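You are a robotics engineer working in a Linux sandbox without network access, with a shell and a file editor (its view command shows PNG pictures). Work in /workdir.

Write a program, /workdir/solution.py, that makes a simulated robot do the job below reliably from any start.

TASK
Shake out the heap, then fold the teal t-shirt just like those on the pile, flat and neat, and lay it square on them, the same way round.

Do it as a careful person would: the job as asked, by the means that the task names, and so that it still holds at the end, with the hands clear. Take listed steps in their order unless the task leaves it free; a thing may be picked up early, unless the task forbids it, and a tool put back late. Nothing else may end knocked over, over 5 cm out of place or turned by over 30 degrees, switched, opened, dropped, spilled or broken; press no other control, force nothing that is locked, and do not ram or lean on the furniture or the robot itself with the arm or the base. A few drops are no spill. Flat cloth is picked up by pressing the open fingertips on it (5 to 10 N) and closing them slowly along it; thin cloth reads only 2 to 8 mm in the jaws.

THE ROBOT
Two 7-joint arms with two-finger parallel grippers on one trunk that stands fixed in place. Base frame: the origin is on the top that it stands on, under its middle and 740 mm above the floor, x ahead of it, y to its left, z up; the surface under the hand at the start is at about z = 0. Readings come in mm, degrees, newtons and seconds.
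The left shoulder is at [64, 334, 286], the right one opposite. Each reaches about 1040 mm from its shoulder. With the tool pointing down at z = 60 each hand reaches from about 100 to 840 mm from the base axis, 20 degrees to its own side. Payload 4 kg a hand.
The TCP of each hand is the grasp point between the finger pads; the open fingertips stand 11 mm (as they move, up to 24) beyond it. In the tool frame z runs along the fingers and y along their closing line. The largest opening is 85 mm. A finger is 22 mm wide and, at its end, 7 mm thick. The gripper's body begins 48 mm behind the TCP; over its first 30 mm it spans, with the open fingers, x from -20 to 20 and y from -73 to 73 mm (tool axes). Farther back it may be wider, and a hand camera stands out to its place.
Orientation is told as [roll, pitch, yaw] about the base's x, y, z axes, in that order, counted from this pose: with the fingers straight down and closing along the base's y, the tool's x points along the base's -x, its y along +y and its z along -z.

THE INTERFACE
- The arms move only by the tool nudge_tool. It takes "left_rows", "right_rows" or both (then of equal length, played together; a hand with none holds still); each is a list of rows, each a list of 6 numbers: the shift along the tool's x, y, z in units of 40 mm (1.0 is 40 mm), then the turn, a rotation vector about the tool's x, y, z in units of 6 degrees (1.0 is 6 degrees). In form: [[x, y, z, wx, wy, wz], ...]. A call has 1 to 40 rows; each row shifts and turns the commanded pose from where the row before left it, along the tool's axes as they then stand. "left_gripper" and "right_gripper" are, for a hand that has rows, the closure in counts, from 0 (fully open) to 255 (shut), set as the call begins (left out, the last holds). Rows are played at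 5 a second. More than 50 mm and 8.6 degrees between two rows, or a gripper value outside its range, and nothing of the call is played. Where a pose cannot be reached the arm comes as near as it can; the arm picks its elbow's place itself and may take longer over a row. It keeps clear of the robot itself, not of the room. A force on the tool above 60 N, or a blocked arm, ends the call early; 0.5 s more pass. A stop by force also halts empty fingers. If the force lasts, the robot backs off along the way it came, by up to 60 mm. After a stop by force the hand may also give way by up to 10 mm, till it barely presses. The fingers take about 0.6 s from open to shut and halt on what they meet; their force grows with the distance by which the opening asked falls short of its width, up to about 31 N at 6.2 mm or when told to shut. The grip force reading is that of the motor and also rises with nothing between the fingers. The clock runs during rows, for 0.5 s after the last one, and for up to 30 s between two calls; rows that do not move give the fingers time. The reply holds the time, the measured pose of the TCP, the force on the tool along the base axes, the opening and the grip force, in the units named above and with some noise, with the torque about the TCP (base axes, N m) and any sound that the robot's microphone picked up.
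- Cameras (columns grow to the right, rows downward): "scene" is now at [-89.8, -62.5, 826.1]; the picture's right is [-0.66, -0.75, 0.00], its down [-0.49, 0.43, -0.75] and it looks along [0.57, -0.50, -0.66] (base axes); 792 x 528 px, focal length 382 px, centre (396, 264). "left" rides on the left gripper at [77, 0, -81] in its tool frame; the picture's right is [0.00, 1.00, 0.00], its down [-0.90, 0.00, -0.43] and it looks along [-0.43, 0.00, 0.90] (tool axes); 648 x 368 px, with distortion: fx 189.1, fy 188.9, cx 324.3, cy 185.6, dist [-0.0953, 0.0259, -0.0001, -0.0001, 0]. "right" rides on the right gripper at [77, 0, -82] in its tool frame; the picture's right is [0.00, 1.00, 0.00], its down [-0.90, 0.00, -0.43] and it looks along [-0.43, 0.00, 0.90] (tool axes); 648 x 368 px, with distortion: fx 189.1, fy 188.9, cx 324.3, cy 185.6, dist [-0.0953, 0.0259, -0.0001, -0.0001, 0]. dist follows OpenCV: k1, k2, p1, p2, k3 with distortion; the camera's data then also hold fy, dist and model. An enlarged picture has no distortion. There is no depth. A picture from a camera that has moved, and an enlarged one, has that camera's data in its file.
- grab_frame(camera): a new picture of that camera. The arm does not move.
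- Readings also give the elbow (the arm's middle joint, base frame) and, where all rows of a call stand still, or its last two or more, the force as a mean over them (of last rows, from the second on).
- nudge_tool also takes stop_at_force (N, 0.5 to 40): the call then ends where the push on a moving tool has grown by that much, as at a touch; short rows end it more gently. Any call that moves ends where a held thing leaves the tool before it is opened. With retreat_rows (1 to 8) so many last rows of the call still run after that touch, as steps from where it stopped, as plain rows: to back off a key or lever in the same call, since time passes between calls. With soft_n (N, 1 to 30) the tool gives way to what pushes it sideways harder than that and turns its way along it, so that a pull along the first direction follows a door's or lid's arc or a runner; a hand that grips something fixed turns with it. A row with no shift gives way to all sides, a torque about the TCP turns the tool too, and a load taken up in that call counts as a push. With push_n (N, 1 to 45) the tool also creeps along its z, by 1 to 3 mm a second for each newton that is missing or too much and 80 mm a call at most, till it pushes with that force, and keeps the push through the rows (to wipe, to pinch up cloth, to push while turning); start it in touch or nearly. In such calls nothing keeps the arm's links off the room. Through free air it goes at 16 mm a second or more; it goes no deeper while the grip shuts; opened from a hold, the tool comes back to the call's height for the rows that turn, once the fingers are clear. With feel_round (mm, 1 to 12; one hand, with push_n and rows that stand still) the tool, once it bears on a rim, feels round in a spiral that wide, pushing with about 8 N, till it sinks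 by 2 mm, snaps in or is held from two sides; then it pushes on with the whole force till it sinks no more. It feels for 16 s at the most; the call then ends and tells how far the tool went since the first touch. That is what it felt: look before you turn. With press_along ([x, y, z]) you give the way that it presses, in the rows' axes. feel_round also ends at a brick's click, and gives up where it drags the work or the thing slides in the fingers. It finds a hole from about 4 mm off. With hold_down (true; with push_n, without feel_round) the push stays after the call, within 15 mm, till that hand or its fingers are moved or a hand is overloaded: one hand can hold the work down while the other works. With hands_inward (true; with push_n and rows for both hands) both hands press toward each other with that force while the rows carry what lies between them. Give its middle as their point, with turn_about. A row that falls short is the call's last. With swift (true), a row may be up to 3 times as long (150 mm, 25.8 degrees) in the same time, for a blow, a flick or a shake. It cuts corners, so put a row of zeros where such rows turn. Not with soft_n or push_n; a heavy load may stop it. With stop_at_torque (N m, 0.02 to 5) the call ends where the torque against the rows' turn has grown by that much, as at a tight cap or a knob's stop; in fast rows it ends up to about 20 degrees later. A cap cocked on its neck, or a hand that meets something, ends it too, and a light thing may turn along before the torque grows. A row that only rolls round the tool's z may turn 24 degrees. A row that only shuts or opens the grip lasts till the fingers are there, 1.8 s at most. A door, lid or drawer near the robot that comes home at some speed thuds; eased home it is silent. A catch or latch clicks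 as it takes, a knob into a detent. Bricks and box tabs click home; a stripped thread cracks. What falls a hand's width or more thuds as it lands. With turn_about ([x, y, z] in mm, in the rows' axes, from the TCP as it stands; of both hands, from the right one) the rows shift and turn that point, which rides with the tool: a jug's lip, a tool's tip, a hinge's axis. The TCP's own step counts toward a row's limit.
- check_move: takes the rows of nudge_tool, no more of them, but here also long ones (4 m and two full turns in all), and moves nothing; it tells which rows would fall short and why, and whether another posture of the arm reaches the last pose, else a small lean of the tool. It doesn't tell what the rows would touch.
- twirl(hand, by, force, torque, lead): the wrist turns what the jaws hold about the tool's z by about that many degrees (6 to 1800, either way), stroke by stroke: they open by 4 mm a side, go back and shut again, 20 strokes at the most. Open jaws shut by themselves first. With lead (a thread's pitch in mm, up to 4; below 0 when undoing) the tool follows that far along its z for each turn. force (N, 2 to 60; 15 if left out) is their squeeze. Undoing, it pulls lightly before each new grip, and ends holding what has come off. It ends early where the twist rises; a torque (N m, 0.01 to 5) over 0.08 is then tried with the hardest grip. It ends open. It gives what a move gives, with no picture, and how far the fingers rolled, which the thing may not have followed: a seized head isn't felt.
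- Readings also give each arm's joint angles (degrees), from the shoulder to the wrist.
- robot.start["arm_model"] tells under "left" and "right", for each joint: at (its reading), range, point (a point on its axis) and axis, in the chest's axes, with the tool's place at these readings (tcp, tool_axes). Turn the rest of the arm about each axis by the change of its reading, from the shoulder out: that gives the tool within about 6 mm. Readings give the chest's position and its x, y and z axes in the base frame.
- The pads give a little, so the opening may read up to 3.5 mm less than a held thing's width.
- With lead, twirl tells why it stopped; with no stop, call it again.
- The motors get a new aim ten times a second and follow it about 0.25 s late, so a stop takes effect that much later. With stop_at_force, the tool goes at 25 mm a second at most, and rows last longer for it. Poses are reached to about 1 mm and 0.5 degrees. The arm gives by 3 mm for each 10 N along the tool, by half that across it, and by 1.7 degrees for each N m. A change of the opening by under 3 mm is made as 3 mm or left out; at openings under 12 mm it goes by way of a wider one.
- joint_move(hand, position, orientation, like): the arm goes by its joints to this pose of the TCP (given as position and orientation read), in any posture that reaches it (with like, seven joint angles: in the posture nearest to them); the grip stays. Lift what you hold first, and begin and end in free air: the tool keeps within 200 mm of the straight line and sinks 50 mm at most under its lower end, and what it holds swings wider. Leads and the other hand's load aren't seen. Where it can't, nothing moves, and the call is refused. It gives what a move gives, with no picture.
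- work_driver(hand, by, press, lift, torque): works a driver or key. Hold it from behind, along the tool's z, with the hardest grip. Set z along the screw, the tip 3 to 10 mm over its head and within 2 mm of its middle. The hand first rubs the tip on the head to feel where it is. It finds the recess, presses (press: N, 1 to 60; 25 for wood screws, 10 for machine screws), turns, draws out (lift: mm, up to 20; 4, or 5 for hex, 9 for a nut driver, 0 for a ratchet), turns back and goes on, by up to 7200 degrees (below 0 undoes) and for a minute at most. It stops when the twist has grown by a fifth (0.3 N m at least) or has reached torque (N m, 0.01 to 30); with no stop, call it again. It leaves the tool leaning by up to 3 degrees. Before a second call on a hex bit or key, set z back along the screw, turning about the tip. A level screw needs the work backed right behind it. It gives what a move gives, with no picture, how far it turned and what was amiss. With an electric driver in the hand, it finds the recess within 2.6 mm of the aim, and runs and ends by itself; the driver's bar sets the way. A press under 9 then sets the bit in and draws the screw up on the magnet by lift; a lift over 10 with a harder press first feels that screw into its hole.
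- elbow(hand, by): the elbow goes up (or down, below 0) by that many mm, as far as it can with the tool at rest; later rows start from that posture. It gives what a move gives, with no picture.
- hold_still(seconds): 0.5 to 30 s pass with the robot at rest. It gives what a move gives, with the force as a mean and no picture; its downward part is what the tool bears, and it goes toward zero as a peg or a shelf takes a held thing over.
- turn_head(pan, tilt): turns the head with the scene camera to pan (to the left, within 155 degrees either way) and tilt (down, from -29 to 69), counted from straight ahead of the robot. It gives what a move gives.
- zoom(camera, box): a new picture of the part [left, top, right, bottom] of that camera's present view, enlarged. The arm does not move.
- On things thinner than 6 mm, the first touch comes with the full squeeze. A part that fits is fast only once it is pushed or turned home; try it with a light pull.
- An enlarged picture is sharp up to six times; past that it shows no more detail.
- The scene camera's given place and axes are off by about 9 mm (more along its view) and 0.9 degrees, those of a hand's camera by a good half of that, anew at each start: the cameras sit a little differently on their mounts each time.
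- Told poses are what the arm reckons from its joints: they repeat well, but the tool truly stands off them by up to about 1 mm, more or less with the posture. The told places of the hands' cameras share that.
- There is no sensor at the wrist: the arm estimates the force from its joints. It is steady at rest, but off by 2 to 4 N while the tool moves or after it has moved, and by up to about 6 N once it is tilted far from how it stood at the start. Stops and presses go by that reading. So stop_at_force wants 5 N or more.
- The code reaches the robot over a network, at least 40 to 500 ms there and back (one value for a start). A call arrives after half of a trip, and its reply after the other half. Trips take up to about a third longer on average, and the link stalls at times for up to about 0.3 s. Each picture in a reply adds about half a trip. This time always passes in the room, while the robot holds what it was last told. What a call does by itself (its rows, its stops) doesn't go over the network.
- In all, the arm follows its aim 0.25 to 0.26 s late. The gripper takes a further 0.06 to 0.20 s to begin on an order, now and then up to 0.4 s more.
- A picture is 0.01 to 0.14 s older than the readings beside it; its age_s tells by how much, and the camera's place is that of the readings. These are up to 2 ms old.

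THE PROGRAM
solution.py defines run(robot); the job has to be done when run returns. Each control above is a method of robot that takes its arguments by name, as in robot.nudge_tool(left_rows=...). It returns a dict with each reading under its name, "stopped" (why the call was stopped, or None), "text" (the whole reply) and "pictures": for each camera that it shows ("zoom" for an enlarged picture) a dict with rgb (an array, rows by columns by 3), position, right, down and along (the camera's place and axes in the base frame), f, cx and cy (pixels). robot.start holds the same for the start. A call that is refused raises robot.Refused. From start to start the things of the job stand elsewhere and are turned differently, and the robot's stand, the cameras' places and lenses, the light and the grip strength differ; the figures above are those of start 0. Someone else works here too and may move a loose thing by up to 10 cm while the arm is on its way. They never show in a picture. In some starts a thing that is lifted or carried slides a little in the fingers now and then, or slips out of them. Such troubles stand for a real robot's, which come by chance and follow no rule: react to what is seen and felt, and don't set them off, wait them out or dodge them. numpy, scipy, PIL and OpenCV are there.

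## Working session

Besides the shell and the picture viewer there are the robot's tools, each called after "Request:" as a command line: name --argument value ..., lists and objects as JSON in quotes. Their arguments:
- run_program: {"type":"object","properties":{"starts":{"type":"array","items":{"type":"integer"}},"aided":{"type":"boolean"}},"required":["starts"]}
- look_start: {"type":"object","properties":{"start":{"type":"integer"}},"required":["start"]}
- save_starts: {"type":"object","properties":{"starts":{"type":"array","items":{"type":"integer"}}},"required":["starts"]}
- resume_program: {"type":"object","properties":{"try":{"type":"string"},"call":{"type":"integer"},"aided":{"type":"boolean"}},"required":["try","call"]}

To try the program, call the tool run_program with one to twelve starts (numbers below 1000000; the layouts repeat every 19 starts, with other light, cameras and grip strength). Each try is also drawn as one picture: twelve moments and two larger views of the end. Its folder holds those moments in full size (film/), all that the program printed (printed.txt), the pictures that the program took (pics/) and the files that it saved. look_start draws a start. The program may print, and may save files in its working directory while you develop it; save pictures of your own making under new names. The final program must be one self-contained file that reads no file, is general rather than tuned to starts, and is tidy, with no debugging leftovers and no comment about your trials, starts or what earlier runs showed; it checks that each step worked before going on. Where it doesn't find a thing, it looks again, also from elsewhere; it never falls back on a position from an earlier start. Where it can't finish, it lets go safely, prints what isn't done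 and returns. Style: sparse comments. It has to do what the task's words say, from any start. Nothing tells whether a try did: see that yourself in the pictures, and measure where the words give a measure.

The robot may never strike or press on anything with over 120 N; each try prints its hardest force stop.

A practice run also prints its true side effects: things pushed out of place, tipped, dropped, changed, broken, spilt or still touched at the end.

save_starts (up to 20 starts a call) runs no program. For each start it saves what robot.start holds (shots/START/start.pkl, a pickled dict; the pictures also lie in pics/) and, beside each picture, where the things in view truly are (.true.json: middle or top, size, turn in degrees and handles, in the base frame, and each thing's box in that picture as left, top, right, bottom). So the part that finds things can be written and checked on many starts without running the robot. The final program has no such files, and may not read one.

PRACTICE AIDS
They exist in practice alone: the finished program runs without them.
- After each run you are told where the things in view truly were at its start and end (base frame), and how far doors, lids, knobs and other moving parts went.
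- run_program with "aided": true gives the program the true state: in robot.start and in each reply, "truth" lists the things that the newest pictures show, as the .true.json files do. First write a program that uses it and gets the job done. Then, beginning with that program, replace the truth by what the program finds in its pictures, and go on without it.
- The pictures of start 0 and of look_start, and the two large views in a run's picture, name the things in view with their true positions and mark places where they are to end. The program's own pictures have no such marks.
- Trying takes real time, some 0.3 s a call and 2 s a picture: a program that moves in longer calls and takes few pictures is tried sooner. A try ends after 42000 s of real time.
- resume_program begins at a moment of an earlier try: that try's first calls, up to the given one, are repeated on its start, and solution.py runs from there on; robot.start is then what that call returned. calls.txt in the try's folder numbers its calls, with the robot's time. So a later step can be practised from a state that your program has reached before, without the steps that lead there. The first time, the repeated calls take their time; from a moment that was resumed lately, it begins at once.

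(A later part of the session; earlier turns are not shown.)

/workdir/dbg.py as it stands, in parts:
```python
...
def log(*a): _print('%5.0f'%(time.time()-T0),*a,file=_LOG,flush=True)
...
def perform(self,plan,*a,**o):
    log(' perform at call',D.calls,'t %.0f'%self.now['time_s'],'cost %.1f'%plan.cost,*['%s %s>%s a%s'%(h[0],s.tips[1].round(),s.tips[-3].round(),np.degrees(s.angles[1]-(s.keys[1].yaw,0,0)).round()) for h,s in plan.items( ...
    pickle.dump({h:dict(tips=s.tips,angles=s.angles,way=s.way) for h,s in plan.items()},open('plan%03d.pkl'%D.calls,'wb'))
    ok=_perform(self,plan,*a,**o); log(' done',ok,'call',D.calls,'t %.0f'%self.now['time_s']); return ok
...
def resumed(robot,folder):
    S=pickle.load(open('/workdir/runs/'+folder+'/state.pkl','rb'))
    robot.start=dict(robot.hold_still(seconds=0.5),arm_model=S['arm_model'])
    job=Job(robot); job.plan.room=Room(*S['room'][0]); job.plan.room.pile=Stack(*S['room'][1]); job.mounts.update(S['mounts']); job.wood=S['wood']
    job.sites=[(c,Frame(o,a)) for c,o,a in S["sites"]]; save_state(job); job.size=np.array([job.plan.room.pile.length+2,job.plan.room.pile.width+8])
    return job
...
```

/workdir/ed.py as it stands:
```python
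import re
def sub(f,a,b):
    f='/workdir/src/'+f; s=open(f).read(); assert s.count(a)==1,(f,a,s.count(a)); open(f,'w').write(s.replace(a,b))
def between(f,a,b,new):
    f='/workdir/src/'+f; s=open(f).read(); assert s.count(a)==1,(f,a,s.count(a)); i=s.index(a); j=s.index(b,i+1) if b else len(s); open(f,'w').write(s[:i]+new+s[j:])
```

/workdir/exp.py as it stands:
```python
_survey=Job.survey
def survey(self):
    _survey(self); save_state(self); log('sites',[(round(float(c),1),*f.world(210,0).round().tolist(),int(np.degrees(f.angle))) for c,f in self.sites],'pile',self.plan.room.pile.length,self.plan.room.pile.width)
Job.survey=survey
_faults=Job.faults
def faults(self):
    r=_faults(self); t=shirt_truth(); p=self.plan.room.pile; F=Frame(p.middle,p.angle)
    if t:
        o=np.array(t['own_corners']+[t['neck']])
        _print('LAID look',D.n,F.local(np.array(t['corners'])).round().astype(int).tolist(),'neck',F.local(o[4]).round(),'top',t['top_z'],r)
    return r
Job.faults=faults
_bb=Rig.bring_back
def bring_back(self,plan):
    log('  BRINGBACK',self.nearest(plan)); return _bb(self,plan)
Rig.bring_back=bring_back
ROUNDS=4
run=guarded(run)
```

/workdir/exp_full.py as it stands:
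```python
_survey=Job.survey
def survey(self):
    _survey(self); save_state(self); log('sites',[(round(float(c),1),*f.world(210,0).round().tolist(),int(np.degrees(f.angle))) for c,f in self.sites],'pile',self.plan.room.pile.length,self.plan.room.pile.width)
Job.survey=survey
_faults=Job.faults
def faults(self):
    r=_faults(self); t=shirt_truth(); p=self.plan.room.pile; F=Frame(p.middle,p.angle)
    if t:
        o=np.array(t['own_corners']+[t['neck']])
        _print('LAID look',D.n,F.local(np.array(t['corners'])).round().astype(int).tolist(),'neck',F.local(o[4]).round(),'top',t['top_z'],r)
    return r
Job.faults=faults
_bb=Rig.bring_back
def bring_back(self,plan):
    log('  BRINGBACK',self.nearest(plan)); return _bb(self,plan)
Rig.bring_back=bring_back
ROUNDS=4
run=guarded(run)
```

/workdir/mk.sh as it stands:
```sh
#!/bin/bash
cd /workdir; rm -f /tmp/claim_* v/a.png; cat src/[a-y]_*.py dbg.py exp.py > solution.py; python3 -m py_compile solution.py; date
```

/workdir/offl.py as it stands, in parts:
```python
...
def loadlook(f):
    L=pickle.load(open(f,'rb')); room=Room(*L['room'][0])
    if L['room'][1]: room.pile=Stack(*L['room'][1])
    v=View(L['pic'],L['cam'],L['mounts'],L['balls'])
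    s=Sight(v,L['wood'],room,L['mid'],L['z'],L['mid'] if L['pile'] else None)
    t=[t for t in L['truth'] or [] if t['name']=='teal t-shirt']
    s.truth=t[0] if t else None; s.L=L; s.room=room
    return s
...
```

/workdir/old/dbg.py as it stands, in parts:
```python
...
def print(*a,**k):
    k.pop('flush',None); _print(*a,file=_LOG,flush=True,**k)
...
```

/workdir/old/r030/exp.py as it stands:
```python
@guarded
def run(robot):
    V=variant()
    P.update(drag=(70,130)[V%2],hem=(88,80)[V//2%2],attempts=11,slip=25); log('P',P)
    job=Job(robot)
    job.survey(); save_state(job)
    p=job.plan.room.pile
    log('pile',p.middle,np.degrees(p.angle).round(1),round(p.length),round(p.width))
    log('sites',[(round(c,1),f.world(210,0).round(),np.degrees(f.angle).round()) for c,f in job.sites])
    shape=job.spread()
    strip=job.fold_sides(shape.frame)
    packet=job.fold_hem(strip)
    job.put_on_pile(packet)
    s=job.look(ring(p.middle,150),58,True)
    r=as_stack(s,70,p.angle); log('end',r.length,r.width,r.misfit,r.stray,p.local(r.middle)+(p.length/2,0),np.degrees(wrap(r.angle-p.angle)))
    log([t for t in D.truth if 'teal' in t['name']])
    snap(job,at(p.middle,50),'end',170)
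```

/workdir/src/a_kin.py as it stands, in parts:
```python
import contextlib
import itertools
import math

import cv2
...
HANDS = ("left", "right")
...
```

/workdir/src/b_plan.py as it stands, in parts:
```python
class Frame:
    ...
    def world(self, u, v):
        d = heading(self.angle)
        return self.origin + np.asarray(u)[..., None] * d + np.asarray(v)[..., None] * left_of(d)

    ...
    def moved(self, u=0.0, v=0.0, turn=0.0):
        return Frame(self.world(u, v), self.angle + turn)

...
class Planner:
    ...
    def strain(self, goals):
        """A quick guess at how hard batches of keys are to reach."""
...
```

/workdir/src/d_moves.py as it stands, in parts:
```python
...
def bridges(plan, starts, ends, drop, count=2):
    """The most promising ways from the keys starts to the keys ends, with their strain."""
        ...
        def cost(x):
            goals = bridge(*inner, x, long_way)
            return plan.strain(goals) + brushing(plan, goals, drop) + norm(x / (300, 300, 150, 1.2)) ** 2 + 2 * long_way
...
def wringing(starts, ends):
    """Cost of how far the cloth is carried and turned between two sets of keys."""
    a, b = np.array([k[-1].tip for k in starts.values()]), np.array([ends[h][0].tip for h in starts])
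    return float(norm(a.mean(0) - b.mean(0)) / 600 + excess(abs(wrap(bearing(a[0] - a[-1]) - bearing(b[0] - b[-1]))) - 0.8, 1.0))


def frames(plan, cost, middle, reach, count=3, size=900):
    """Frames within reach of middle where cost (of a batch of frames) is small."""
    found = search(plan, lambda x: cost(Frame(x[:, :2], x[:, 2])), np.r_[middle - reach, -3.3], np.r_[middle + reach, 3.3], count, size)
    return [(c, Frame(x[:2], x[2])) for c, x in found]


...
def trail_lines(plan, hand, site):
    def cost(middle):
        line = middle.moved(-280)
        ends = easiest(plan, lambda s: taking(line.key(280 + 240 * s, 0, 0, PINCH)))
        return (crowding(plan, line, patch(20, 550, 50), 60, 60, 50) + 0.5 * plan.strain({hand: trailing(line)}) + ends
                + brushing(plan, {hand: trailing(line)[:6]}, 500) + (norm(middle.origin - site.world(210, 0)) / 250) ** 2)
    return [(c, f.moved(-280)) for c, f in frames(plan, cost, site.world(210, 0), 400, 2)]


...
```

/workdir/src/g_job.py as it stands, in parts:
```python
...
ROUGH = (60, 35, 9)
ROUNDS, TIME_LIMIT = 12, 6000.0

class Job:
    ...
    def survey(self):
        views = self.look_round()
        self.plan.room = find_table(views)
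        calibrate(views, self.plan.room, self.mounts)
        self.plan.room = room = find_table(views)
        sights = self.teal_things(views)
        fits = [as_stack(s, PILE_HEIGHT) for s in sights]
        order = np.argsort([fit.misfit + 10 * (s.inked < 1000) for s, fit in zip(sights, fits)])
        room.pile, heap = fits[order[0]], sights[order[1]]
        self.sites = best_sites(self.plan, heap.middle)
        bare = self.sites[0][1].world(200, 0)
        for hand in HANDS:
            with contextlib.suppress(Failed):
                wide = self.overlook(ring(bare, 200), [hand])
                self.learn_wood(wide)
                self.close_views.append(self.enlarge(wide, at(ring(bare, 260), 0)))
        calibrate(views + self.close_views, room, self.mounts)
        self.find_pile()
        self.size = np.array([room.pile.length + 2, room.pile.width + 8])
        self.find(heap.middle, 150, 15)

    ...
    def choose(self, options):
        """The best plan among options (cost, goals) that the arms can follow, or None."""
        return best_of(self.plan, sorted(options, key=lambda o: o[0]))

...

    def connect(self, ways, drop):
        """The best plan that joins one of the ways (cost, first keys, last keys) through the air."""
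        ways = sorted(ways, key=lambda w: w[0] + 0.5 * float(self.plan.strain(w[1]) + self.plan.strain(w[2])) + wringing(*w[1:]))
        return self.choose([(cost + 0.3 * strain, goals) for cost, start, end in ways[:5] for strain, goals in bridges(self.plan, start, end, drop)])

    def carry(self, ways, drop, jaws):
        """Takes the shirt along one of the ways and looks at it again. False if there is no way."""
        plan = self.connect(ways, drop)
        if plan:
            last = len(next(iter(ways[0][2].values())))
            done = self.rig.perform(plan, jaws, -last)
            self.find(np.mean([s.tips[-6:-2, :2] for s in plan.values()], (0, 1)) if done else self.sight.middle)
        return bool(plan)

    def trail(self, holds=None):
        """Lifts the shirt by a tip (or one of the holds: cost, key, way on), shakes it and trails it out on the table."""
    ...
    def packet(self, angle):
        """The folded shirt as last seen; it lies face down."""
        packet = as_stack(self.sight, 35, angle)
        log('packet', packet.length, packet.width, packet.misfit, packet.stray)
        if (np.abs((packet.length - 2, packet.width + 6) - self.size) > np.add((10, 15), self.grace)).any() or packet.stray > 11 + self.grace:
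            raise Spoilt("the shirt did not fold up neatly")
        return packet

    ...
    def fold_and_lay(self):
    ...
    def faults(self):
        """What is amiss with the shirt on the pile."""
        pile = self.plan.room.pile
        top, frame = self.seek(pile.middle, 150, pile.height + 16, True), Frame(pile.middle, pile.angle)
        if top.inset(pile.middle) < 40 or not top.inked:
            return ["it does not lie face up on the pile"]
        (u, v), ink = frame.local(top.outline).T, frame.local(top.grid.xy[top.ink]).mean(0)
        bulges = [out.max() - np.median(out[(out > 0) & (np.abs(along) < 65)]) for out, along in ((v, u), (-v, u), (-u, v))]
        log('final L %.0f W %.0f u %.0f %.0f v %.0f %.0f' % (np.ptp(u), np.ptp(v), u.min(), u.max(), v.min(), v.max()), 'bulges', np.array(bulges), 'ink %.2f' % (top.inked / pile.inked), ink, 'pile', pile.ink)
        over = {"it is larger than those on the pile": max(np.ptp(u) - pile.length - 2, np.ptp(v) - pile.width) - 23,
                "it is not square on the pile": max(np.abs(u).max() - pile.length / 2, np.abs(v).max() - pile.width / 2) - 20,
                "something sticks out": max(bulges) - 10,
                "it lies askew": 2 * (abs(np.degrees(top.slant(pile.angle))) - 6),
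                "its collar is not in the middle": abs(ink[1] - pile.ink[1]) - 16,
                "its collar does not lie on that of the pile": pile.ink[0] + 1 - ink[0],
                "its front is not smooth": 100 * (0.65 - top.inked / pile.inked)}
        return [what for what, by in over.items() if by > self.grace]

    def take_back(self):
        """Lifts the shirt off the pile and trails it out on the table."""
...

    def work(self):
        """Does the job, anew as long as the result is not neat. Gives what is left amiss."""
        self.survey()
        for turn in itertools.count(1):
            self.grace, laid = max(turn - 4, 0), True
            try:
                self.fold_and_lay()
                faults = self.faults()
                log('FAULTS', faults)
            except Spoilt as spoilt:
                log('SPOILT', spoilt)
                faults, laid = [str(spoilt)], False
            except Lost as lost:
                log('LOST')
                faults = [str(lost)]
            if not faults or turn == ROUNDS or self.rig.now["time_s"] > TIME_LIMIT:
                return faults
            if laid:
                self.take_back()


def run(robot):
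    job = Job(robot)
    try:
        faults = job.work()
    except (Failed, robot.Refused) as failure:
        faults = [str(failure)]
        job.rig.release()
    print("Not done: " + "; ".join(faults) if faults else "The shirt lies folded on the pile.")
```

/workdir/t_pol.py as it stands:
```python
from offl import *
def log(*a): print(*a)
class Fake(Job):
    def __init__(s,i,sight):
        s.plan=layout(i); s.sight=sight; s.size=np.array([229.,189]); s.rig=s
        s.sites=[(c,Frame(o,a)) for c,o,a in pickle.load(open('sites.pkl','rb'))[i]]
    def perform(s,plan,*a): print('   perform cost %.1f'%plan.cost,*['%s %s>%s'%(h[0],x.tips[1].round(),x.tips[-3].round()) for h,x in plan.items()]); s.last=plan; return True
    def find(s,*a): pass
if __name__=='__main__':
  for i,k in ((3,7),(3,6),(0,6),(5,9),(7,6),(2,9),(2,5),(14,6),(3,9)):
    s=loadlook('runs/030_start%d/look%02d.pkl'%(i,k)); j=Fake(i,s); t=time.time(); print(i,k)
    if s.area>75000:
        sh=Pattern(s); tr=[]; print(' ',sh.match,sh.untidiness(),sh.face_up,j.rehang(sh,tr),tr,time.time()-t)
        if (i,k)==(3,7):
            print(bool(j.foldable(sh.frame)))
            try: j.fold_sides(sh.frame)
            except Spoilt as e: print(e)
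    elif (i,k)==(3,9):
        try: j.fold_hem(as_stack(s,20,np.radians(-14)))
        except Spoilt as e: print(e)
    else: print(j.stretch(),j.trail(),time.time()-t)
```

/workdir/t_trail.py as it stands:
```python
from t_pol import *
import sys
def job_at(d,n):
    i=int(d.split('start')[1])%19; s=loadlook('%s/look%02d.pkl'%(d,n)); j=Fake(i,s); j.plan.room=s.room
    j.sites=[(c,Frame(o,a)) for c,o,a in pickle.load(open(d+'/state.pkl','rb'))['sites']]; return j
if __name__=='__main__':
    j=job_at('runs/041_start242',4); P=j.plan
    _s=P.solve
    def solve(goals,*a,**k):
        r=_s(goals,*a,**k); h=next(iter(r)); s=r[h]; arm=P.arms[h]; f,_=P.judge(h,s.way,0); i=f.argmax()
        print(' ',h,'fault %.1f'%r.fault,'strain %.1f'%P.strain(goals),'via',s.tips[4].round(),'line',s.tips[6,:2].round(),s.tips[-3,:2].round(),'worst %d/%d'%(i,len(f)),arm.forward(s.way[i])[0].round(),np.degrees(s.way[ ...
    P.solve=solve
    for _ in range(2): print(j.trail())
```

```bash
cd /workdir && OMP_NUM_THREADS=1 python3 t_trail.py 2>&1 | tail -25 | cut -c1-220; python3 an.py 2>&1 | tail -70 | cut -c1-200
```

```text
  right fault 7.6 strain 0.5 via [ 43. -88. 429.] line [-204. -292.] [-539.   92.] worst 18/53 [ -46. -154.  483.] [157. -12.  32.  84.  -0. 112. -57.] free -30 slack 5 fs 10.5
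  right fault 10.1 strain 0.5 via [ 81. -84. 438.] line [-204. -292.] [-539.   92.] worst 17/53 [ -15. -150.  490.] [150. -12.  29.  82.   2. 114. -75.] free -40 slack 3 fs 9.7
  right fault 3.0 strain 0.4 via [ -10. -118.  416.] line [-250. -287.] [-465.  176.] worst 12/51 [  77. -102.  409.] [138.  -3.  12. 102.  29. 104. -53.] free -12 slack 13 fs 6.1
  right fault 11.5 strain 0.4 via [ -38. -130.  451.] line [-250. -287.] [-465.  176.] worst 21/52 [-248. -286.  523.] [ 167.   13.  -11.   53.    6.  127. -151.] free 24 slack -10 fs 12.0
  left fault 8.8 strain 0.9 via [  39. -180.  433.] line [-194. -300.] [-546.   69.] worst 37/51 [-307. -179.  328.] [114.  32. -10.  64.  -7.  66.  30.] free -35 slack 51 fs 10.2
  left fault 8.7 strain 0.9 via [  24. -182.  442.] line [-194. -300.] [-546.   69.] worst 36/51 [-280. -203.  361.] [124.  31.  14.  59. -21.  73.  30.] free -35 slack 44 fs 81.9
  right fault 8.5 strain 0.4 via [ 56. -97. 437.] line [-250. -287.] [-465.  176.] worst 18/55 [ -21. -138.  481.] [154. -12.  41.  84.  -4. 112.  62.] free -34 slack 5 fs 8.9
  right fault 9.2 strain 0.4 via [  12. -119.  423.] line [-250. -287.] [-465.  176.] worst 17/53 [ -32. -150.  461.] [148. -11.  23.  87.   4. 110.  34.] free -37 slack 7 fs 11.1
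  right fault 5.3 strain 0.5 via [ -33. -125.  428.] line [-204. -292.] [-539.   92.] worst 13/52 [  64. -104.  426.] [164. -13.  39.  96.  23. 106. -74.] free -21 slack 11 fs 7.4
  right fault 10.8 strain 0.5 via [  -7. -114.  435.] line [-204. -292.] [-539.   92.] worst 17/51 [-116. -186.  499.] [158. -11.  31.  82. -13. 110. -71.] free -43 slack 7 fs 11.7
False
  right fault 8.5 strain 0.4 via [ -41. -130.  421.] line [-299. -286.] [-427.  208.] worst 17/52 [-135. -176.  475.] [ 154.  -11.   22.   87.  -10.  101. -109.] free -34 slack 16 fs 10.4
  right fault 6.1 strain 0.4 via [ -12. -150.  415.] line [-299. -286.] [-427.  208.] worst 16/51 [-112. -190.  470.] [ 166.  -15.   36.   90.  -12.  103. -103.] free -25 slack 9 fs 7.7
  right fault 10.2 strain 0.5 via [ -27. -123.  417.] line [-209. -287.] [-524.  114.] worst 17/52 [-101. -166.  473.] [ 143.  -10.   20.   86.  -10.  106. -109.] free -41 slack 11 fs 12.9
  right fault 7.5 strain 0.5 via [  35. -104.  418.] line [-209. -287.] [-524.  114.] worst 31/51 [-176. -323.  525.] [ 174.   -1.  -12.   68.    8.  121. -121.] free -9 slack -4 fs 9.4
  right fault 8.1 strain 0.4 via [  -9. -126.  420.] line [-299. -286.] [-427.  208.] worst 14/54 [  93. -101.  426.] [154. -12.  55.  91.  10. 105.  49.] free -32 slack 12 fs 8.4
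  right fault 8.8 strain 0.4 via [ -23. -131.  439.] line [-299. -286.] [-427.  208.] worst 14/54 [132. -88. 432.] [141.  -9.  34.  95.  26. 103.  67.] free -35 slack 14 fs 9.2
  right fault 8.2 strain 0.5 via [  11. -109.  416.] line [-209. -287.] [-524.  114.] worst 19/53 [-121. -193.  483.] [158. -11.  21.  84.  -7. 107. -84.] free -33 slack 10 fs 10.7
  right fault 9.2 strain 0.5 via [ 78. -84. 417.] line [-209. -287.] [-524.  114.] worst 16/52 [ -12. -151.  475.] [158. -16.  43.  86.  -3. 111.  -8.] free -37 slack 6 fs 8.8
  left fault 7.6 strain 0.9 via [  48. -180.  437.] line [-194. -299.] [-544.   72.] worst 38/51 [-330. -153.  295.] [132.  32.  20.  71. -32.  66.  51.] free -30 slack 43 fs 90.5
  left fault 7.5 strain 0.9 via [  60. -175.  441.] line [-194. -299.] [-544.   72.] worst 36/51 [-284. -202.  372.] [124.  31.  -3.  55.   8.  74.  15.] free -30 slack 43 fs 10.3
False
040 209 L0  14 tuck 54 40 mv 1 2 got  56  82 |102  95 pk 217 166 op 6.7, 3.9 | L 228 W 208 flare   0  12 u -115 113 neck 100 -20 ink -24 -12 top 87
040 209 L0  49 tuck 56 47 mv 2 2 got  68  89 | 81  94 pk 206 179 op 3.9, 8.1 | L 228 W 208 flare  18  -4 u -116 111 neck  98  -7 ink -33  -2 top 83
040 210 L1  13 tuck  9 16 mv 1 2 got  79  89 | 69 102 pk 217 187 op 3.6, 6.3 | L 226 W 224 flare  12  -5 u -111 115 neck 107  -3 ink -28 -11 top 83
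040 210 L1  30 tuck 19 11 mv 1 2 got  72  84 | 74  92 pk 222 173 op 7.1, 7.1 | L 239 W 185 flare  -1   1 u -117 122 neck 114   4 ink -22  -5 top 86
040 211 L2  12 tuck  9 13 mv 1 1 got  71  91 | 86  91 pk 209 175 op 6.7, 5.7 | L 222 W 173 flare  -2   2 u -118 103 neck  76 -13 ink -35  -4 top 90
040 213 L4  14 tuck  9  7 mv 1 2 got  82  91 | 76  93 pk 216 181 op 6.0, 5.2 | L 235 W 190 flare  -5   2 u -116 119 neck 103  24 ink -32  -2 top 83
040 214 L5  19 tuck 35 22 mv 1 1 got  88  88 | 74  80 pk 218 165 op 6.5, 7.6 | L 237 W 182 flare  11   4 u -124 113 neck 104   5 ink -30  12 top 87
040 214 L5  31 tuck 13  6 mv 1 1 got  68  83 | 84  95 pk 219 172 op 6.1, 8.0 | L 239 W 180 flare   2   5 u -126 113 neck  97  -9 ink -28  -4 top 81
040 214 L5  41 tuck  7 24 mv 1 1 got  75  92 | 80  84 pk 223 171 op 6.8, 6.8 | L 246 W 186 flare   2   4 u -133 113 neck 100  21 ink -32  17 top 83
040 215 L6  12 tuck 20 33 mv 1 2 got  73  83 | 76  92 pk 219 171 op 5.0, 6.5 | L 235 W 183 flare  -1  -5 u -121 115 neck 103  -4 ink -34  -7 top 86
040 217 L8  13 tuck 37 20 mv 1 1 got  80 101 | 82  88 pk 221 182 op 6.3, 6.3 | L 242 W 191 flare   0   8 u -129 113 neck 105   5 ink -34  15 top 86
040 217 L8  25 tuck 33 32 mv 1 1 got  85  89 | 76  81 pk 214 168 op 8.0, 8.0 | L 231 W 178 flare   2   7 u -120 111 neck 100   3 ink -35  10 top 87
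040 220 L11 15 tuck 40  8 mv 1 2 got  77  95 | 72  87 pk 212 177 op 6.0, 4.7 | L 234 W 183 flare  -2  -2 u -114 120 neck 114   0 ink -25   0 top 82
040 221 L12 28 tuck 10  9 mv 1 1 got  72  87 | 83  87 pk 219 174 op 3.6, 8.4 | L 237 W 198 flare  16   4 u -120 117 neck 102   5 ink -33  -3 top 81
040 221 L12 41 tuck 11 17 mv 1 1 got  67  92 | 81  86 pk 208 174 op 8.8, 7.6 | L 227 W 180 flare   5  -0 u -121 105 neck  89  -5 ink -35   3 top 84
040 223 L14 16 tuck 14  9 mv 1 1 got  85  93 | 66  80 pk 214 173 op 5.1, 5.1 | L 232 W 178 flare   5   1 u -116 116 neck 103 -10 ink -28  -2 top 85
040 227 L18 18 tuck 11 22 mv 1 1 got  82  88 | 79  82 pk 212 170 op 7.3, 6.6 | L 227 W 175 flare   1   5 u -117 110 neck  98   5 ink -37   7 top 81
041 228 L0  14 tuck 36 49 mv 1 1 got  77  94 | 66  75 pk 214 169 op 7.0, 4.1 | L 234 W 187 flare   9   4 u -126 108 neck  83   7 ink -34   5 top 91
041 229 L1  25 tuck 10 34 mv 1 1 got  79  82 | 71  92 pk 222 170 op 7.2, 6.3 | L 241 W 181 flare  -2   1 u -119 122 neck 108  -6 ink -30  -5 top 80
041 230 L2  14 tuck  8 13 mv 1 1 got  78  86 | 80  88 pk 216 171 op 8.7, 6.1 | L 239 W 172 flare   2   2 u -123 116 neck  98 -10 ink -30  -4 top 85
041 230 L2  29 tuck 33 11 mv 1 1 got  76  87 | 76  90 pk 213 172 op 7.2, 6.8 | L 223 W 183 flare   2   8 u -117 106 neck  87 -26 ink -33  -2 top 92
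041 233 L5  17 tuck 10 30 mv 2 1 got  83  90 | 79  88 pk 213 174 op 6.0, 5.7 | L 230 W 198 flare  24  -3 u -117 113 neck 103  -0 ink -31   7 top 84
041 233 L5  27 tuck 23 11 mv 1 1 got  74  90 | 79  86 pk 219 171 op 6.5, 8.3 | L 234 W 179 flare   2   3 u -128 106 neck  86  -4 ink -35   3 top 87
041 234 L6  14 tuck  9  9 mv 1 1 got  78  88 | 76  94 pk 209 183 op 6.8, 6.5 | L 225 W 181 flare   2   2 u -108 117 neck  89 -11 ink -34  -2 top 88
041 236 L8  14 tuck  7 15 mv 1 1 got  71  90 | 76  90 pk 220 173 op 7.1, 7.7 | L 237 W 185 flare   1   6 u -125 112 neck  97  -5 ink -30  10 top 87
041 237 L9  20 tuck 10 12 mv 1 1 got  66  85 | 63  80 pk 223 171 op 6.8, 4.8 | L 238 W 203 flare  19  15 u -120 118 neck 106   8 ink -32  -3 top 84
041 237 L9  36 tuck  8 11 mv 1 1 got  66  95 | 71  86 pk 229 174 op 6.8, 6.0 | L 249 W 189 flare  14   1 u -125 123 neck 115   4 ink -25   4 top 85
041 237 L9  53 tuck 34 44 mv 2 1 got  93  98 | 63  75 pk 221 172 op 6.5, 5.6 | L 238 W 177 flare   5   1 u -124 113 neck  98  -4 ink -25   3 top 84
041 239 L11 16 tuck  8 13 mv 1 1 got  74  84 | 88  89 pk 219 172 op 5.9, 7.3 | L 234 W 176 flare   3   0 u -121 113 neck 102 -14 ink -32  -6 top 82
041 241 L13 15 tuck 14 26 mv 1 1 got  83  80 | 75  97 pk 214 179 op 8.8, 6.1 | L 232 W 189 flare   5   3 u -117 115 neck 106 -10 ink -30  -2 top 86
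041 242 L14 22 tuck 16  8 mv 1 1 got  80  87 | 71  86 pk 222 171 op 5.3, 8.1 | L 241 W 182 flare   6   3 u -120 121 neck 112   0 ink -26   5 top 83
041 242 L14 47 tuck 44  7 mv 1 1 got  80  91 | 88  86 pk 216 171 op 6.0, 8.1 | L 228 W 191 flare  14   1 u -114 113 neck 102   0 ink -24   5 top 81
041 244 L16 13 tuck 34  7 mv 1 1 got  90  97 | 65  78 pk 213 176 op 7.6, 7.6 | L 237 W 186 flare  13   1 u -123 114 neck  99  -7 ink -39   4 top 85
041 244 L16 27 tuck 33 11 mv 1 1 got  96  94 | 70  86 pk 215 176 op 6.5, 6.5 | L 238 W 189 flare  13  -1 u -122 116 neck 109  -1 ink -30   1 top 82
041 244 L16 40 tuck  9 14 mv 1 1 got  87  92 | 72  77 pk 221 165 op 4.3, 6.5 | L 238 W 182 flare  11   2 u -118 120 neck 116   2 ink -24   7 top 81
```

```bash
cd /workdir && cat > /tmp/e.py <<'EOF'
from ed import *
between('g_job.py','    def connect(self','    def carry(self','''    def connect(self, ways, drop):
        """The best plan that joins one of the ways (cost, first keys, last keys) through the air: a likely one, else any."""
        ways = sorted(ways, key=lambda w: w[0] + 0.5 * float(self.plan.strain(w[1]) + self.plan.strain(w[2])) + wringing(*w[1:]))
        others = sorted(ways[5:], key=lambda w: w[0] + 6 * self.plan.rng.random())
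        for some in (ways[:5], [w for w in others[:6] if w[0] < ways[0][0] + 6]):
            plan = self.choose([(cost + 0.3 * strain, goals) for cost, start, end in some for strain, goals in bridges(self.plan, start, end, drop)])
            if plan:
                return plan

''')
sub('d_moves.py','''    return [(c, f.moved(-280)) for c, f in frames(plan, cost, site.world(210, 0), 400, 2)]
''','''    lines = frames(plan, cost, site.world(210, 0), 400, 2)
    opposite = frames(plan, lambda f: cost(f) + 50 * (np.cos(f.angle - lines[0][1].angle) > 0), site.world(210, 0), 400, 2)
    return [(c, f.moved(-280)) for c, f in lines + opposite]
''')
EOF
python3 /tmp/e.py 2>&1 || (cp /tmp/e.py e_tmp.py; python3 e_tmp.py; rm e_tmp.py)
cat > t_trail2.py <<'EOF'
from t_trail import *
def lg(d):
    n=0;out=[]
    for l in open(d+'/log.txt'):
        w=l.split()
        if w[1]=='look': n=int(w[2])
        if w[1]=='>' and w[2]=='trail' and n not in out: out.append(n)
    return out
for d in sys.argv[1:]:
    n=lg(d)[0]; j=job_at(d,n)
    for h in HANDS: print(h,[(round(float(c),1),l.origin.round().tolist(),l.world(510,0).round().tolist()) for c,l in trail_lines(j.plan,h,j.sites[0][1])])
    for _ in range(3):
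        t=time.time(); print(d,n,j.trail(),'%.0fs'%(time.time()-t))
EOF
(OMP_NUM_THREADS=1 python3 t_trail2.py runs/041_start242 runs/041_start233 > /tmp/o1 2>&1 &  OMP_NUM_THREADS=1 python3 t_trail2.py runs/041_start244 runs/041_start236 > /tmp/o2 2>&1; wait); cut -c1-240 /tmp/o1 /tmp/o2
```

```text
left [(0.6, [-194.0, -300.0], [-546.0, 69.0]), (0.6, [-599.0, 189.0], [-324.0, -240.0]), (0.6, [-597.0, 197.0], [-330.0, -237.0]), (0.6, [-470.0, 246.0], [-341.0, -247.0])]
right [(0.4, [-207.0, -290.0], [-530.0, 105.0]), (0.6, [-196.0, -276.0], [-449.0, 167.0]), (0.8, [-510.0, -187.0], [-2.0, -139.0]), (0.8, [-541.0, 127.0], [-238.0, -283.0])]
   perform cost 0.9 l [437.   5.   0.]>[-329. -236.   15.]
runs/041_start242 4 True 9s
   perform cost 0.7 l [402.  25.   0.]>[-325. -238.   15.]
runs/041_start242 4 True 9s
   perform cost 0.8 l [ 262. -114.    0.]>[-333. -239.   15.]
runs/041_start242 4 True 8s
left [(0.4, [-591.0, 212.0], [-332.0, -227.0]), (0.4, [-459.0, 262.0], [-352.0, -236.0]), (0.5, [-193.0, -292.0], [-542.0, 80.0]), (0.6, [-183.0, -236.0], [-546.0, 122.0])]
right [(0.3, [-212.0, -296.0], [-547.0, 88.0]), (0.3, [-222.0, -282.0], [-468.0, 165.0]), (0.7, [-643.0, -287.0], [-228.0, 9.0]), (0.8, [-536.0, 142.0], [-239.0, -273.0])]
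   perform cost 0.8 l [ 98. -85.   0.]>[-335. -228.   15.]
runs/041_start233 4 True 8s
   perform cost 0.8 l [110. -37.   0.]>[-375. -234.   15.]
runs/041_start233 4 True 9s
   perform cost 0.6 l [ 98. -85.   0.]>[-359. -229.   15.]
runs/041_start233 4 True 2s
left [(0.6, [-597.0, 198.0], [-332.0, -238.0]), (0.6, [-194.0, -302.0], [-548.0, 65.0]), (0.6, [-193.0, -301.0], [-545.0, 68.0]), (0.7, [-198.0, -283.0], [-478.0, 143.0])]
right [(0.4, [-203.0, -293.0], [-548.0, 83.0]), (0.5, [-202.0, -277.0], [-466.0, 159.0]), (0.8, [-547.0, 123.0], [-238.0, -282.0]), (0.8, [-511.0, -175.0], [-2.0, -138.0])]
   perform cost 0.8 l [275. -94.   0.]>[-326. -240.   15.]
runs/041_start244 4 True 9s
   perform cost 0.8 l [467.  -6.   0.]>[-328. -237.   15.]
runs/041_start244 4 True 10s
   perform cost 0.8 l [275. -94.   0.]>[-331. -237.   15.]
runs/041_start244 4 True 9s
left [(0.3, [351.0, 300.0], [340.0, -210.0]), (0.4, [319.0, -233.0], [360.0, 275.0]), (0.4, [318.0, -232.0], [345.0, 277.0]), (0.8, [335.0, -286.0], [359.0, 223.0])]
right [(0.2, [329.0, -234.0], [355.0, 275.0]), (0.4, [348.0, -283.0], [349.0, 227.0]), (0.7, [340.0, 293.0], [346.0, -217.0]), (0.7, [315.0, 242.0], [353.0, -267.0])]
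   perform cost 0.2 l [ 233. -142.    0.]>[ 338. -208.   15.]
runs/041_start236 4 True 1s
   perform cost 0.2 l [354.  30.   0.]>[360. 274.  15.]
runs/041_start236 4 True 4s
   perform cost 0.1 l [ 233. -142.    0.]>[ 329. -211.   15.]
runs/041_start236 4 True 1s
```

```bash
cd /workdir && head -20 src/a_kin.py && cat > e_tmp.py <<'EOF'
from ed import *
g='g_job.py'
sub(g,'ROUNDS, TIME_LIMIT = 12, 6000.0','ROUNDS, ROBOT_TIME, WALL_TIME = 16, 4300.0, 30000.0')
sub(g,'room.pile.length + 2, room.pile.width + 8','room.pile.length - 1, room.pile.width + 8')
sub(g,'(packet.length - 2, packet.width + 6)','(packet.length - 1, packet.width + 6)')
sub(g,'max(np.ptp(u) - pile.length - 2, np.ptp(v) - pile.width) - 23','max(np.ptp(u) - pile.length - 3, np.ptp(v) - pile.width) - 23')
sub(g,'np.abs(v).max() - pile.width / 2) - 20','np.abs(v).max() - pile.width / 2) - 22')
sub(g,'max(bulges) - 10,','max(bulges) - 12,')
sub(g,'''                "its collar does not lie on''','''                "its collar is rolled under": pile.length / 2 + 2 - np.mean([u[v * s > 0].max() for s in (1, -1)]),
                "its collar does not lie on''')
between(g,'    def work(self)','def run(robot)','''    def work(self):
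        """Does the job, anew as long as the result is not neat and there is time. Gives what is left amiss."""
        begun = time.monotonic()
        self.survey()
        for turn in itertools.count(1):
            laid = True
            try:
                self.fold_and_lay()
                faults = self.faults()
                log('FAULTS', faults)
            except Spoilt as spoilt:
                log('SPOILT', spoilt)
                faults, laid = [str(spoilt)], False
            except Lost as lost:
                log('LOST')
                faults = [str(lost)]
            spent = max(turn / ROUNDS, self.rig.now["time_s"] / ROBOT_TIME, (time.monotonic() - begun) / WALL_TIME)
            if not faults or spent >= 1:
                return faults
            self.grace = 12 * max(spent - 0.4, 0)
            if laid:
                self.take_back()


''')
sub('a_kin.py','import itertools\n','import itertools\nimport time\n')
EOF
python3 e_tmp.py; rm e_tmp.py; sed -i 's/pile.length+2,/pile.length-1,/' dbg.py; for d in runs/041_*; do echo $d $(tail -1 $d/log.txt | cut -c1-6) $(grep -E "done (True|False)" $d/log.txt | tail -1 | awk '{print $NF}') $(grep -E "FAULTS|SPOILT" $d/log.txt | awk '{print $1}' | tr '\n' ' '); done
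```

```text
import contextlib
import itertools
import math

import cv2
import numpy as np
from scipy import ndimage, optimize
from scipy.spatial.transform import Rotation

HANDS = ("left", "right")
OTHER = {"left": "right", "right": "left"}
UP = np.array([0.0, 0.0, 1.0])
TOOL_DOWN = np.diag([-1.0, 1.0, -1.0])
POST = np.array([[0.0, 0.0, 0.0], [-160.0, 0.0, 760.0]])
HEAD = np.array([-160.0, 0.0, 830.0])
POST_FOOT = np.array([[-65.0, 0.0], [50.0, 0.0]])


class Failed(Exception):
    """The job cannot go on."""
runs/041_start228 3866 382 3866
runs/041_start229 17325 2349 4049 7278 11993 17325
runs/041_start230 8653 1013 3838 8653
runs/041_start232 9514 1243 1504 2568 5651 9514
runs/041_start233 16098 2191 5167 7683 15080 16098
runs/041_start234 3919 434 1851 3919
runs/041_start236 3792 515 3792
runs/041_start237 15667 1981 2609 6181 11466 15667
runs/041_start239 4314 502 4314
runs/041_start241 4209 473 4209
runs/041_start242 14012 1898 2837 4297 6621 14012
runs/041_start244 11356 1388 3333 7758 11356
```

```bash
cd /workdir && cat > t_smoke.py <<'EOF'
from t_trail import *
d=sys.argv[1]; first=int(sys.argv[2])
j=job_at(d,first); j.grace=0; j.n=first; j.now={'time_s':0}
def nxt(*a,**k):
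    j.n+=1; s=loadlook('%s/look%02d.pkl'%(d,j.n)); print('look',j.n,s.L['pile']); return s
j.seek=nxt
def find(*a): j.sight=nxt()
j.find=find; j.survey=lambda:None
j.perform=lambda plan,*a,**k: Fake.perform(j,plan)
j.size=np.array([214.,183])
print(j.work())
EOF
(OMP_NUM_THREADS=1 python3 t_smoke.py runs/041_start239 4 > /tmp/o1 2>&1 &  OMP_NUM_THREADS=1 python3 t_smoke.py runs/041_start236 4 > /tmp/o2 2>&1; wait); cut -c1-200 /tmp/o1 /tmp/o2
```

```text
   perform cost 0.2 r [ 389. -444.    0.]>[ 493. -161.   15.]
look 5 False
   perform cost 0.3 r [ 362. -549.    0.]>[ 434. -607.   12.] l [ 497. -113.    0.]>[ 188. -220.   12.]
look 6 False
 try edge -1 flip False
   perform cost 1.2 r [ 424. -607.   -1.]>[ 275. -510.    8.] l [ 579. -380.   -1.]>[ 553. -517.    8.]
look 7 False
 try edge 3 flip False
   perform cost 0.2 r [ 609. -436.   -1.]>[ 594. -426.    8.] l [ 557. -171.   -1.]>[ 558. -156.    8.]
look 8 False
 try edge 2 flip False
   perform cost 0.3 l [ 215. -210.   -1.]>[ 210. -207.    8.] r [ 251. -487.   -1.]>[ 246. -487.    8.]
look 9 False
   perform cost 0.7 r [ 516. -119.   -1.]>[ 556. -492.    8.] l [ 202. -211.   -1.]>[ 715. -202.    8.]
look 10 False
   perform cost 0.7 l [488. -29.  -1.]>[ 243. -486.    8.] r [ 246. -225.   -1.]>[ 556. -521.    8.]
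look 11 False
   perform cost 0.3 l [ 195. -212.   -1.]>[ 212. -323.   10.] r [486. -84.  -1.]>[ 521. -309.   10.]
look 12 False
side 1 line [73.  91.5] got [74.8 84.9] moves 1
   perform cost 1.6 l [ 235. -484.   -1.]>[ 216. -365.   20.] r [ 552. -513.   -1.]>[ 517. -299.   20.]
look 13 False
side -1 line [73.6 92.8] got [87.5 87.6] moves 1
strip 430.07976863470674 168.2302602199676 3.4979054437345782 6.154819045648281 sides [np.float64(76.18776306979167), np.float64(77.57714015746562)] end 376.1595372694135
   perform cost 0.3 l [ 202. -304.   -1.]>[ 562. -247.   22.] r [ 219. -412.   -1.]>[ 579. -356.   22.]
look 14 False
packet 219.1315208425589 172.13081771032952 3.069259583501666 2.540820011710977
look 15 True
   perform cost 0.3 l [ 396. -269.    0.]>[316.  66.  58.] r [ 414. -382.    0.]>[363. -39.  58.]
look 16 True
final L 233 W 176 u -121 113 v -88 88 bulges [3.1 2.3 2.7] ink 0.86 [-32.1  -5.9] pile [-45.4  -0.3]
FAULTS []
[]
   perform cost 0.3 l [ 233. -142.    0.]>[345. 277.  15.]
look 5 False
   perform cost 0.5 r [ 347. -268.    0.]>[ 112. -210.   12.] l [322. 195.   0.]>[116. 255.  12.]
look 6 False
 try edge 1 flip True
   perform cost 0.9 r [378. 122.  -1.]>[ 431. -100.    8.] l [106. 230.  -1.]>[136. -88.   8.]
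look 7 False
 try edge 3 flip False
   perform cost 0.8 r [457. -17.  -1.]>[364. 306.   8.] l [384. 243.  -1.]>[102. 230.   8.]
look 8 False
 try edge 1 flip False
   perform cost 0.7 l [ 45. 159.  -1.]>[ 32. 162.   8.] r [ 211. -103.   -1.]>[ 196. -104.    8.]
look 9 False
   perform cost 0.3 r [193. -99.  -1.]>[282. -75.  10.] l [ 30. 176.  -1.]>[241. 230.  10.]
look 10 False
side 1 line [73.  91.5] got [71.1 89.7] moves 1
   perform cost 0.1 r [450. -29.  -1.]>[332. -59.  20.] l [453. 267.  -1.]>[224. 208.  20.]
look 11 False
side -1 line [75.5 90.4] got [76.7 89.2] moves 1
strip 425.0032468975845 165.55893652836988 5.793201106161552 9.63874501141288 sides [np.float64(66.72583782084679), np.float64(72.940333218354)] end 366.00649379516904
   perform cost 0.7 r [272. -94.  -1.]>[185. 249.  22.] l [374. -68.  -1.]>[287. 275.  22.]
look 12 False
packet 220.31102350583248 173.45192101397294 3.0665205621670046 3.1097152960765726
look 13 True
   perform cost 1.7 l [209.  92.   0.]>[-188.  295.   58.] r [320. 121.   0.]>[-81. 254.  58.]
look 14 True
final L 237 W 185 u -125 112 v -84 101 bulges [4.4 1.7 4. ] ink 0.93 [-29.9   9.8] pile [-47.  -1.]
FAULTS []
[]
```

```bash
cd /workdir && sed -i 's/^ROUNDS=4/WALL_TIME=18000.0/' exp_full.py && cp exp_full.py exp.py && ./mk.sh && mkdir -p old/r044 && cp -r src/* old/r044/ && tail -3 solution.py
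```

```text
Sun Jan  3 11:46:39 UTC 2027
Rig.bring_back=bring_back
WALL_TIME=18000.0
run=guarded(run)
```

Request:
run_program --starts '[247,248,250,251,252,254,256,257,261,262,263,264]'

```text
start 247: the program ran to its end; ended at 937 s after 290 calls; force stops 0; side effects: none; picture: runs/044_start247/film.png
truly, at the start (base frame, mm): teal t-shirt middle [621.0, -432.0, 32.0], its own corners (two of the hem, then the upper outer ends) [[693.0, -397.0, 1.0], [628.0, -431.0, 1.0], [540.0, -357.0, 1.0], [700.0, -482.0, 1.0]], the middle of its top edge [535.0, -440.0, 5.0], 20% lying open; folded teal t-shirt middle [420.0, 11.0, 31.0], turned 159.0 degrees; folded teal t-shirt middle [419.0, 2.0, 10.0], turned 157.0 degrees
truly, at the end (base frame, mm): teal t-shirt middle [426.0, 24.0, 58.0], its own corners (two of the hem, then the upper outer ends) [[457.0, -75.0, 56.0], [362.0, -39.0, 52.0], [431.0, -38.0, 68.0], [377.0, 19.0, 53.0]], the middle of its top edge [392.0, -84.0, 43.0], 27% lying open; folded teal t-shirt middle [420.0, 11.0, 31.0], turned 159.0 degrees; folded teal t-shirt middle [419.0, 2.0, 10.0], turned 157.0 degrees
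The shirt lies folded on the pile.

start 248: the program ran to its end; ended at 637 s after 259 calls; force stops 0; side effects: none; picture: runs/044_start248/film.png
truly, at the start (base frame, mm): teal t-shirt middle [365.0, -442.0, 32.0], its own corners (two of the hem, then the upper outer ends) [[415.0, -381.0, 1.0], [371.0, -439.0, 1.0], [259.0, -408.0, 1.0], [457.0, -455.0, 1.0]], the middle of its top edge [289.0, -486.0, 5.0], 20% lying open; folded teal t-shirt middle [207.0, -36.0, 31.0], turned 134.0 degrees; folded teal t-shirt middle [201.0, -44.0, 10.0], turned 131.0 degrees
truly, at the end (base frame, mm): teal t-shirt middle [218.0, -29.0, 59.0], its own corners (two of the hem, then the upper outer ends) [[192.0, -112.0, 47.0], [150.0, -85.0, 55.0], [203.0, -85.0, 69.0], [160.0, -59.0, 62.0]], the middle of its top edge [131.0, -106.0, 43.0], 26% lying open
The shirt lies folded on the pile.

start 250: the program ran to its end; ended at 337 s after 139 calls; force stops 0; side effects: none; picture: runs/044_start250/film.png
truly, at the start (base frame, mm): teal t-shirt middle [219.0, -258.0, 32.0], its own corners (two of the hem, then the upper outer ends) [[291.0, -223.0, 1.0], [226.0, -258.0, 1.0], [137.0, -183.0, 1.0], [298.0, -308.0, 1.0]], the middle of its top edge [132.0, -266.0, 5.0], 20% lying open
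truly, at the end (base frame, mm): teal t-shirt middle [353.0, 301.0, 59.0], its own corners (two of the hem, then the upper outer ends) [[285.0, 261.0, 50.0], [270.0, 271.0, 54.0], [352.0, 249.0, 73.0], [287.0, 308.0, 69.0]], the middle of its top edge [245.0, 260.0, 43.0], 25% lying open; folded teal t-shirt middle [345.0, 291.0, 31.0], turned 123.0 degrees; folded teal t-shirt middle [340.0, 286.0, 10.0], turned 121.0 degrees
The shirt lies folded on the pile.

start 251: the program ran to its end; ended at 809 s after 295 calls; force stops 0; side effects: none; picture: runs/044_start251/film.png
truly, at the start (base frame, mm): teal t-shirt middle [133.0, -587.0, 32.0], its own corners (two of the hem, then the upper outer ends) [[211.0, -570.0, 1.0], [140.0, -588.0, 1.0], [72.0, -494.0, 1.0], [198.0, -655.0, 1.0]], the middle of its top edge [47.0, -574.0, 5.0], 21% lying open; folded teal t-shirt middle [392.0, -25.0, 31.0], turned 59.0 degrees; folded teal t-shirt middle [384.0, -28.0, 10.0], turned 56.0 degrees
truly, at the end (base frame, mm): teal t-shirt middle [404.0, -38.0, 58.0], its own corners (two of the hem, then the upper outer ends) [[321.0, -33.0, 46.0], [352.0, 1.0, 45.0], [383.0, -22.0, 67.0], [388.0, 9.0, 61.0]], the middle of its top edge [301.0, 39.0, 43.0], 27% lying open; folded teal t-shirt middle [392.0, -25.0, 31.0], turned 59.0 degrees; folded teal t-shirt middle [384.0, -28.0, 10.0], turned 56.0 degrees
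The shirt lies folded on the pile.

start 252: the program ran to its end; ended at 699 s after 253 calls; force stops 0; side effects: none; picture: runs/044_start252/film.png
truly, at the start (base frame, mm): teal t-shirt middle [196.0, -38.0, 32.0], its own corners (two of the hem, then the upper outer ends) [[188.0, 41.0, 1.0], [198.0, -31.0, 1.0], [96.0, -88.0, 1.0], [271.0, 18.0, 1.0]], the middle of its top edge [173.0, -122.0, 5.0], 21% lying open
truly, at the end (base frame, mm): teal t-shirt middle [-171.0, 256.0, 58.0], its own corners (two of the hem, then the upper outer ends) [[-153.0, 175.0, 48.0], [-215.0, 173.0, 56.0], [-164.0, 230.0, 64.0], [-226.0, 218.0, 60.0]], the middle of its top edge [-191.0, 135.0, 43.0], 26% lying open; folded teal t-shirt middle [-177.0, 236.0, 31.0], turned 175.0 degrees; folded teal t-shirt middle [-179.0, 226.0, 10.0], turned 172.0 degrees
The shirt lies folded on the pile.

start 254: the program ran to its end; ended at 2313 s after 830 calls; force stops 0; side effects: none; picture: runs/044_start254/film.png
truly, at the start (base frame, mm): teal t-shirt middle [531.0, -340.0, 32.0], its own corners (two of the hem, then the upper outer ends) [[598.0, -297.0, 1.0], [538.0, -339.0, 1.0], [441.0, -275.0, 1.0], [616.0, -381.0, 1.0]], the middle of its top edge [446.0, -359.0, 5.0], 21% lying open; folded teal t-shirt middle [364.0, 169.0, 31.0], turned 126.0 degrees; folded teal t-shirt middle [355.0, 164.0, 10.0], turned 123.0 degrees
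truly, at the end (base frame, mm): teal t-shirt middle [381.0, 180.0, 59.0], its own corners (two of the hem, then the upper outer ends) [[344.0, 120.0, 49.0], [312.0, 160.0, 49.0], [363.0, 118.0, 66.0], [326.0, 198.0, 60.0]], the middle of its top edge [282.0, 106.0, 53.0], 26% lying open; folded teal t-shirt middle [364.0, 169.0, 31.0], turned 126.0 degrees; folded teal t-shirt middle [355.0, 164.0, 10.0], turned 123.0 degrees
The shirt lies folded on the pile.

start 256: the program ran to its end; ended at 515 s after 167 calls; force stops 0; side effects: none; picture: runs/044_start256/film.png
truly, at the start (base frame, mm): teal t-shirt middle [211.0, -502.0, 32.0], its own corners (two of the hem, then the upper outer ends) [[285.0, -530.0, 1.0], [216.0, -507.0, 1.0], [209.0, -391.0, 1.0], [229.0, -594.0, 1.0]], the middle of its top edge [145.0, -445.0, 5.0], 21% lying open; folded teal t-shirt middle [366.0, -37.0, 31.0], turned 60.0 degrees; folded teal t-shirt middle [358.0, -40.0, 10.0], turned 58.0 degrees
truly, at the end (base frame, mm): teal t-shirt middle [378.0, -46.0, 59.0], its own corners (two of the hem, then the upper outer ends) [[306.0, -25.0, 47.0], [358.0, 14.0, 44.0], [317.0, -58.0, 65.0], [359.0, 18.0, 56.0]], the middle of its top edge [277.0, 24.0, 48.0], 27% lying open; folded teal t-shirt middle [366.0, -37.0, 31.0], turned 60.0 degrees; folded teal t-shirt middle [358.0, -40.0, 10.0], turned 58.0 degrees
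The shirt lies folded on the pile.

start 257: the program ran to its end; ended at 1146 s after 387 calls; force stops 0; side effects: none; picture: runs/044_start257/film.png
truly, at the start (base frame, mm): teal t-shirt middle [485.0, -241.0, 32.0], its own corners (two of the hem, then the upper outer ends) [[545.0, -188.0, 1.0], [492.0, -239.0, 1.0], [387.0, -190.0, 1.0], [574.0, -269.0, 1.0]], the middle of its top edge [403.0, -271.0, 5.0], 20% lying open
truly, at the end (base frame, mm): teal t-shirt middle [221.0, 224.0, 57.0], its own corners (two of the hem, then the upper outer ends) [[223.0, 116.0, 46.0], [179.0, 158.0, 53.0], [238.0, 176.0, 61.0], [183.0, 201.0, 62.0]], the middle of its top edge [160.0, 126.0, 46.0], 27% lying open; folded teal t-shirt middle [213.0, 218.0, 31.0], turned 151.0 degrees
The shirt lies folded on the pile.

start 261: the program ran to its end; ended at 1346 s after 493 calls; force stops 0; side effects: none; picture: runs/044_start261/film.png
truly, at the start (base frame, mm): teal t-shirt middle [359.0, -60.0, 32.0], its own corners (two of the hem, then the upper outer ends) [[349.0, 19.0, 1.0], [361.0, -53.0, 1.0], [261.0, -113.0, 1.0], [432.0, -1.0, 1.0]], the middle of its top edge [338.0, -144.0, 5.0], 21% lying open
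truly, at the end (base frame, mm): teal t-shirt middle [-173.0, 198.0, 59.0], its own corners (two of the hem, then the upper outer ends) [[-132.0, 92.0, 51.0], [-222.0, 142.0, 52.0], [-148.0, 168.0, 61.0], [-198.0, 132.0, 52.0]], the middle of its top edge [-153.0, 80.0, 43.0], 27% lying open; folded teal t-shirt middle [-181.0, 188.0, 31.0], turned -172.0 degrees
The shirt lies folded on the pile.

start 262: the program ran to its end; ended at 544 s after 228 calls; force stops 0; side effects: none; picture: runs/044_start262/film.png
truly, at the start (base frame, mm): teal t-shirt middle [245.0, -266.0, 32.0], its own corners (two of the hem, then the upper outer ends) [[325.0, -273.0, 1.0], [251.0, -269.0, 1.0], [214.0, -160.0, 1.0], [287.0, -350.0, 1.0]], the middle of its top edge [166.0, -229.0, 5.0], 21% lying open
truly, at the end (base frame, mm): teal t-shirt middle [389.0, 281.0, 57.0], its own corners (two of the hem, then the upper outer ends) [[299.0, 287.0, 48.0], [318.0, 305.0, 51.0], [336.0, 256.0, 60.0], [360.0, 327.0, 59.0]], the middle of its top edge [271.0, 303.0, 43.0], 27% lying open; folded teal t-shirt middle [377.0, 285.0, 31.0], turned 79.0 degrees; folded teal t-shirt middle [367.0, 287.0, 10.0], turned 76.0 degrees
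The shirt lies folded on the pile.

start 263: the program ran to its end; ended at 1826 s after 590 calls; force stops 0; side effects: none; picture: runs/044_start263/film.png
truly, at the start (base frame, mm): teal t-shirt middle [379.0, -56.0, 32.0], its own corners (two of the hem, then the upper outer ends) [[382.0, 23.0, 1.0], [382.0, -50.0, 1.0], [275.0, -93.0, 1.0], [460.0, -10.0, 1.0]], the middle of its top edge [346.0, -137.0, 5.0], 20% lying open
truly, at the end (base frame, mm): teal t-shirt middle [-194.0, 239.0, 61.0], its own corners (two of the hem, then the upper outer ends) [[-134.0, 177.0, 52.0], [-195.0, 161.0, 58.0], [-197.0, 178.0, 64.0], [-208.0, 213.0, 63.0]], the middle of its top edge [-192.0, 123.0, 44.0], 28% lying open; folded teal t-shirt middle [-192.0, 225.0, 31.0], turned -167.0 degrees; folded teal t-shirt middle [-180.0, 215.0, 10.0], turned -170.0 degrees
The shirt lies folded on the pile.

start 264: the program ran to its end; ended at 1123 s after 389 calls; force stops 0; side effects: none; picture: runs/044_start264/film.png
truly, at the start (base frame, mm): teal t-shirt middle [315.0, -63.0, 32.0], its own corners (two of the hem, then the upper outer ends) [[293.0, 14.0, 1.0], [316.0, -56.0, 1.0], [227.0, -130.0, 1.0], [378.0, 6.0, 1.0]], the middle of its top edge [308.0, -150.0, 5.0], 20% lying open
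truly, at the end (base frame, mm): teal t-shirt middle [-182.0, 238.0, 58.0], its own corners (two of the hem, then the upper outer ends) [[-160.0, 155.0, 51.0], [-219.0, 162.0, 51.0], [-150.0, 201.0, 60.0], [-179.0, 223.0, 48.0]], the middle of its top edge [-178.0, 121.0, 43.0], 28% lying open; folded teal t-shirt middle [-186.0, 222.0, 31.0], turned -179.0 degrees
The shirt lies folded on the pile.
```

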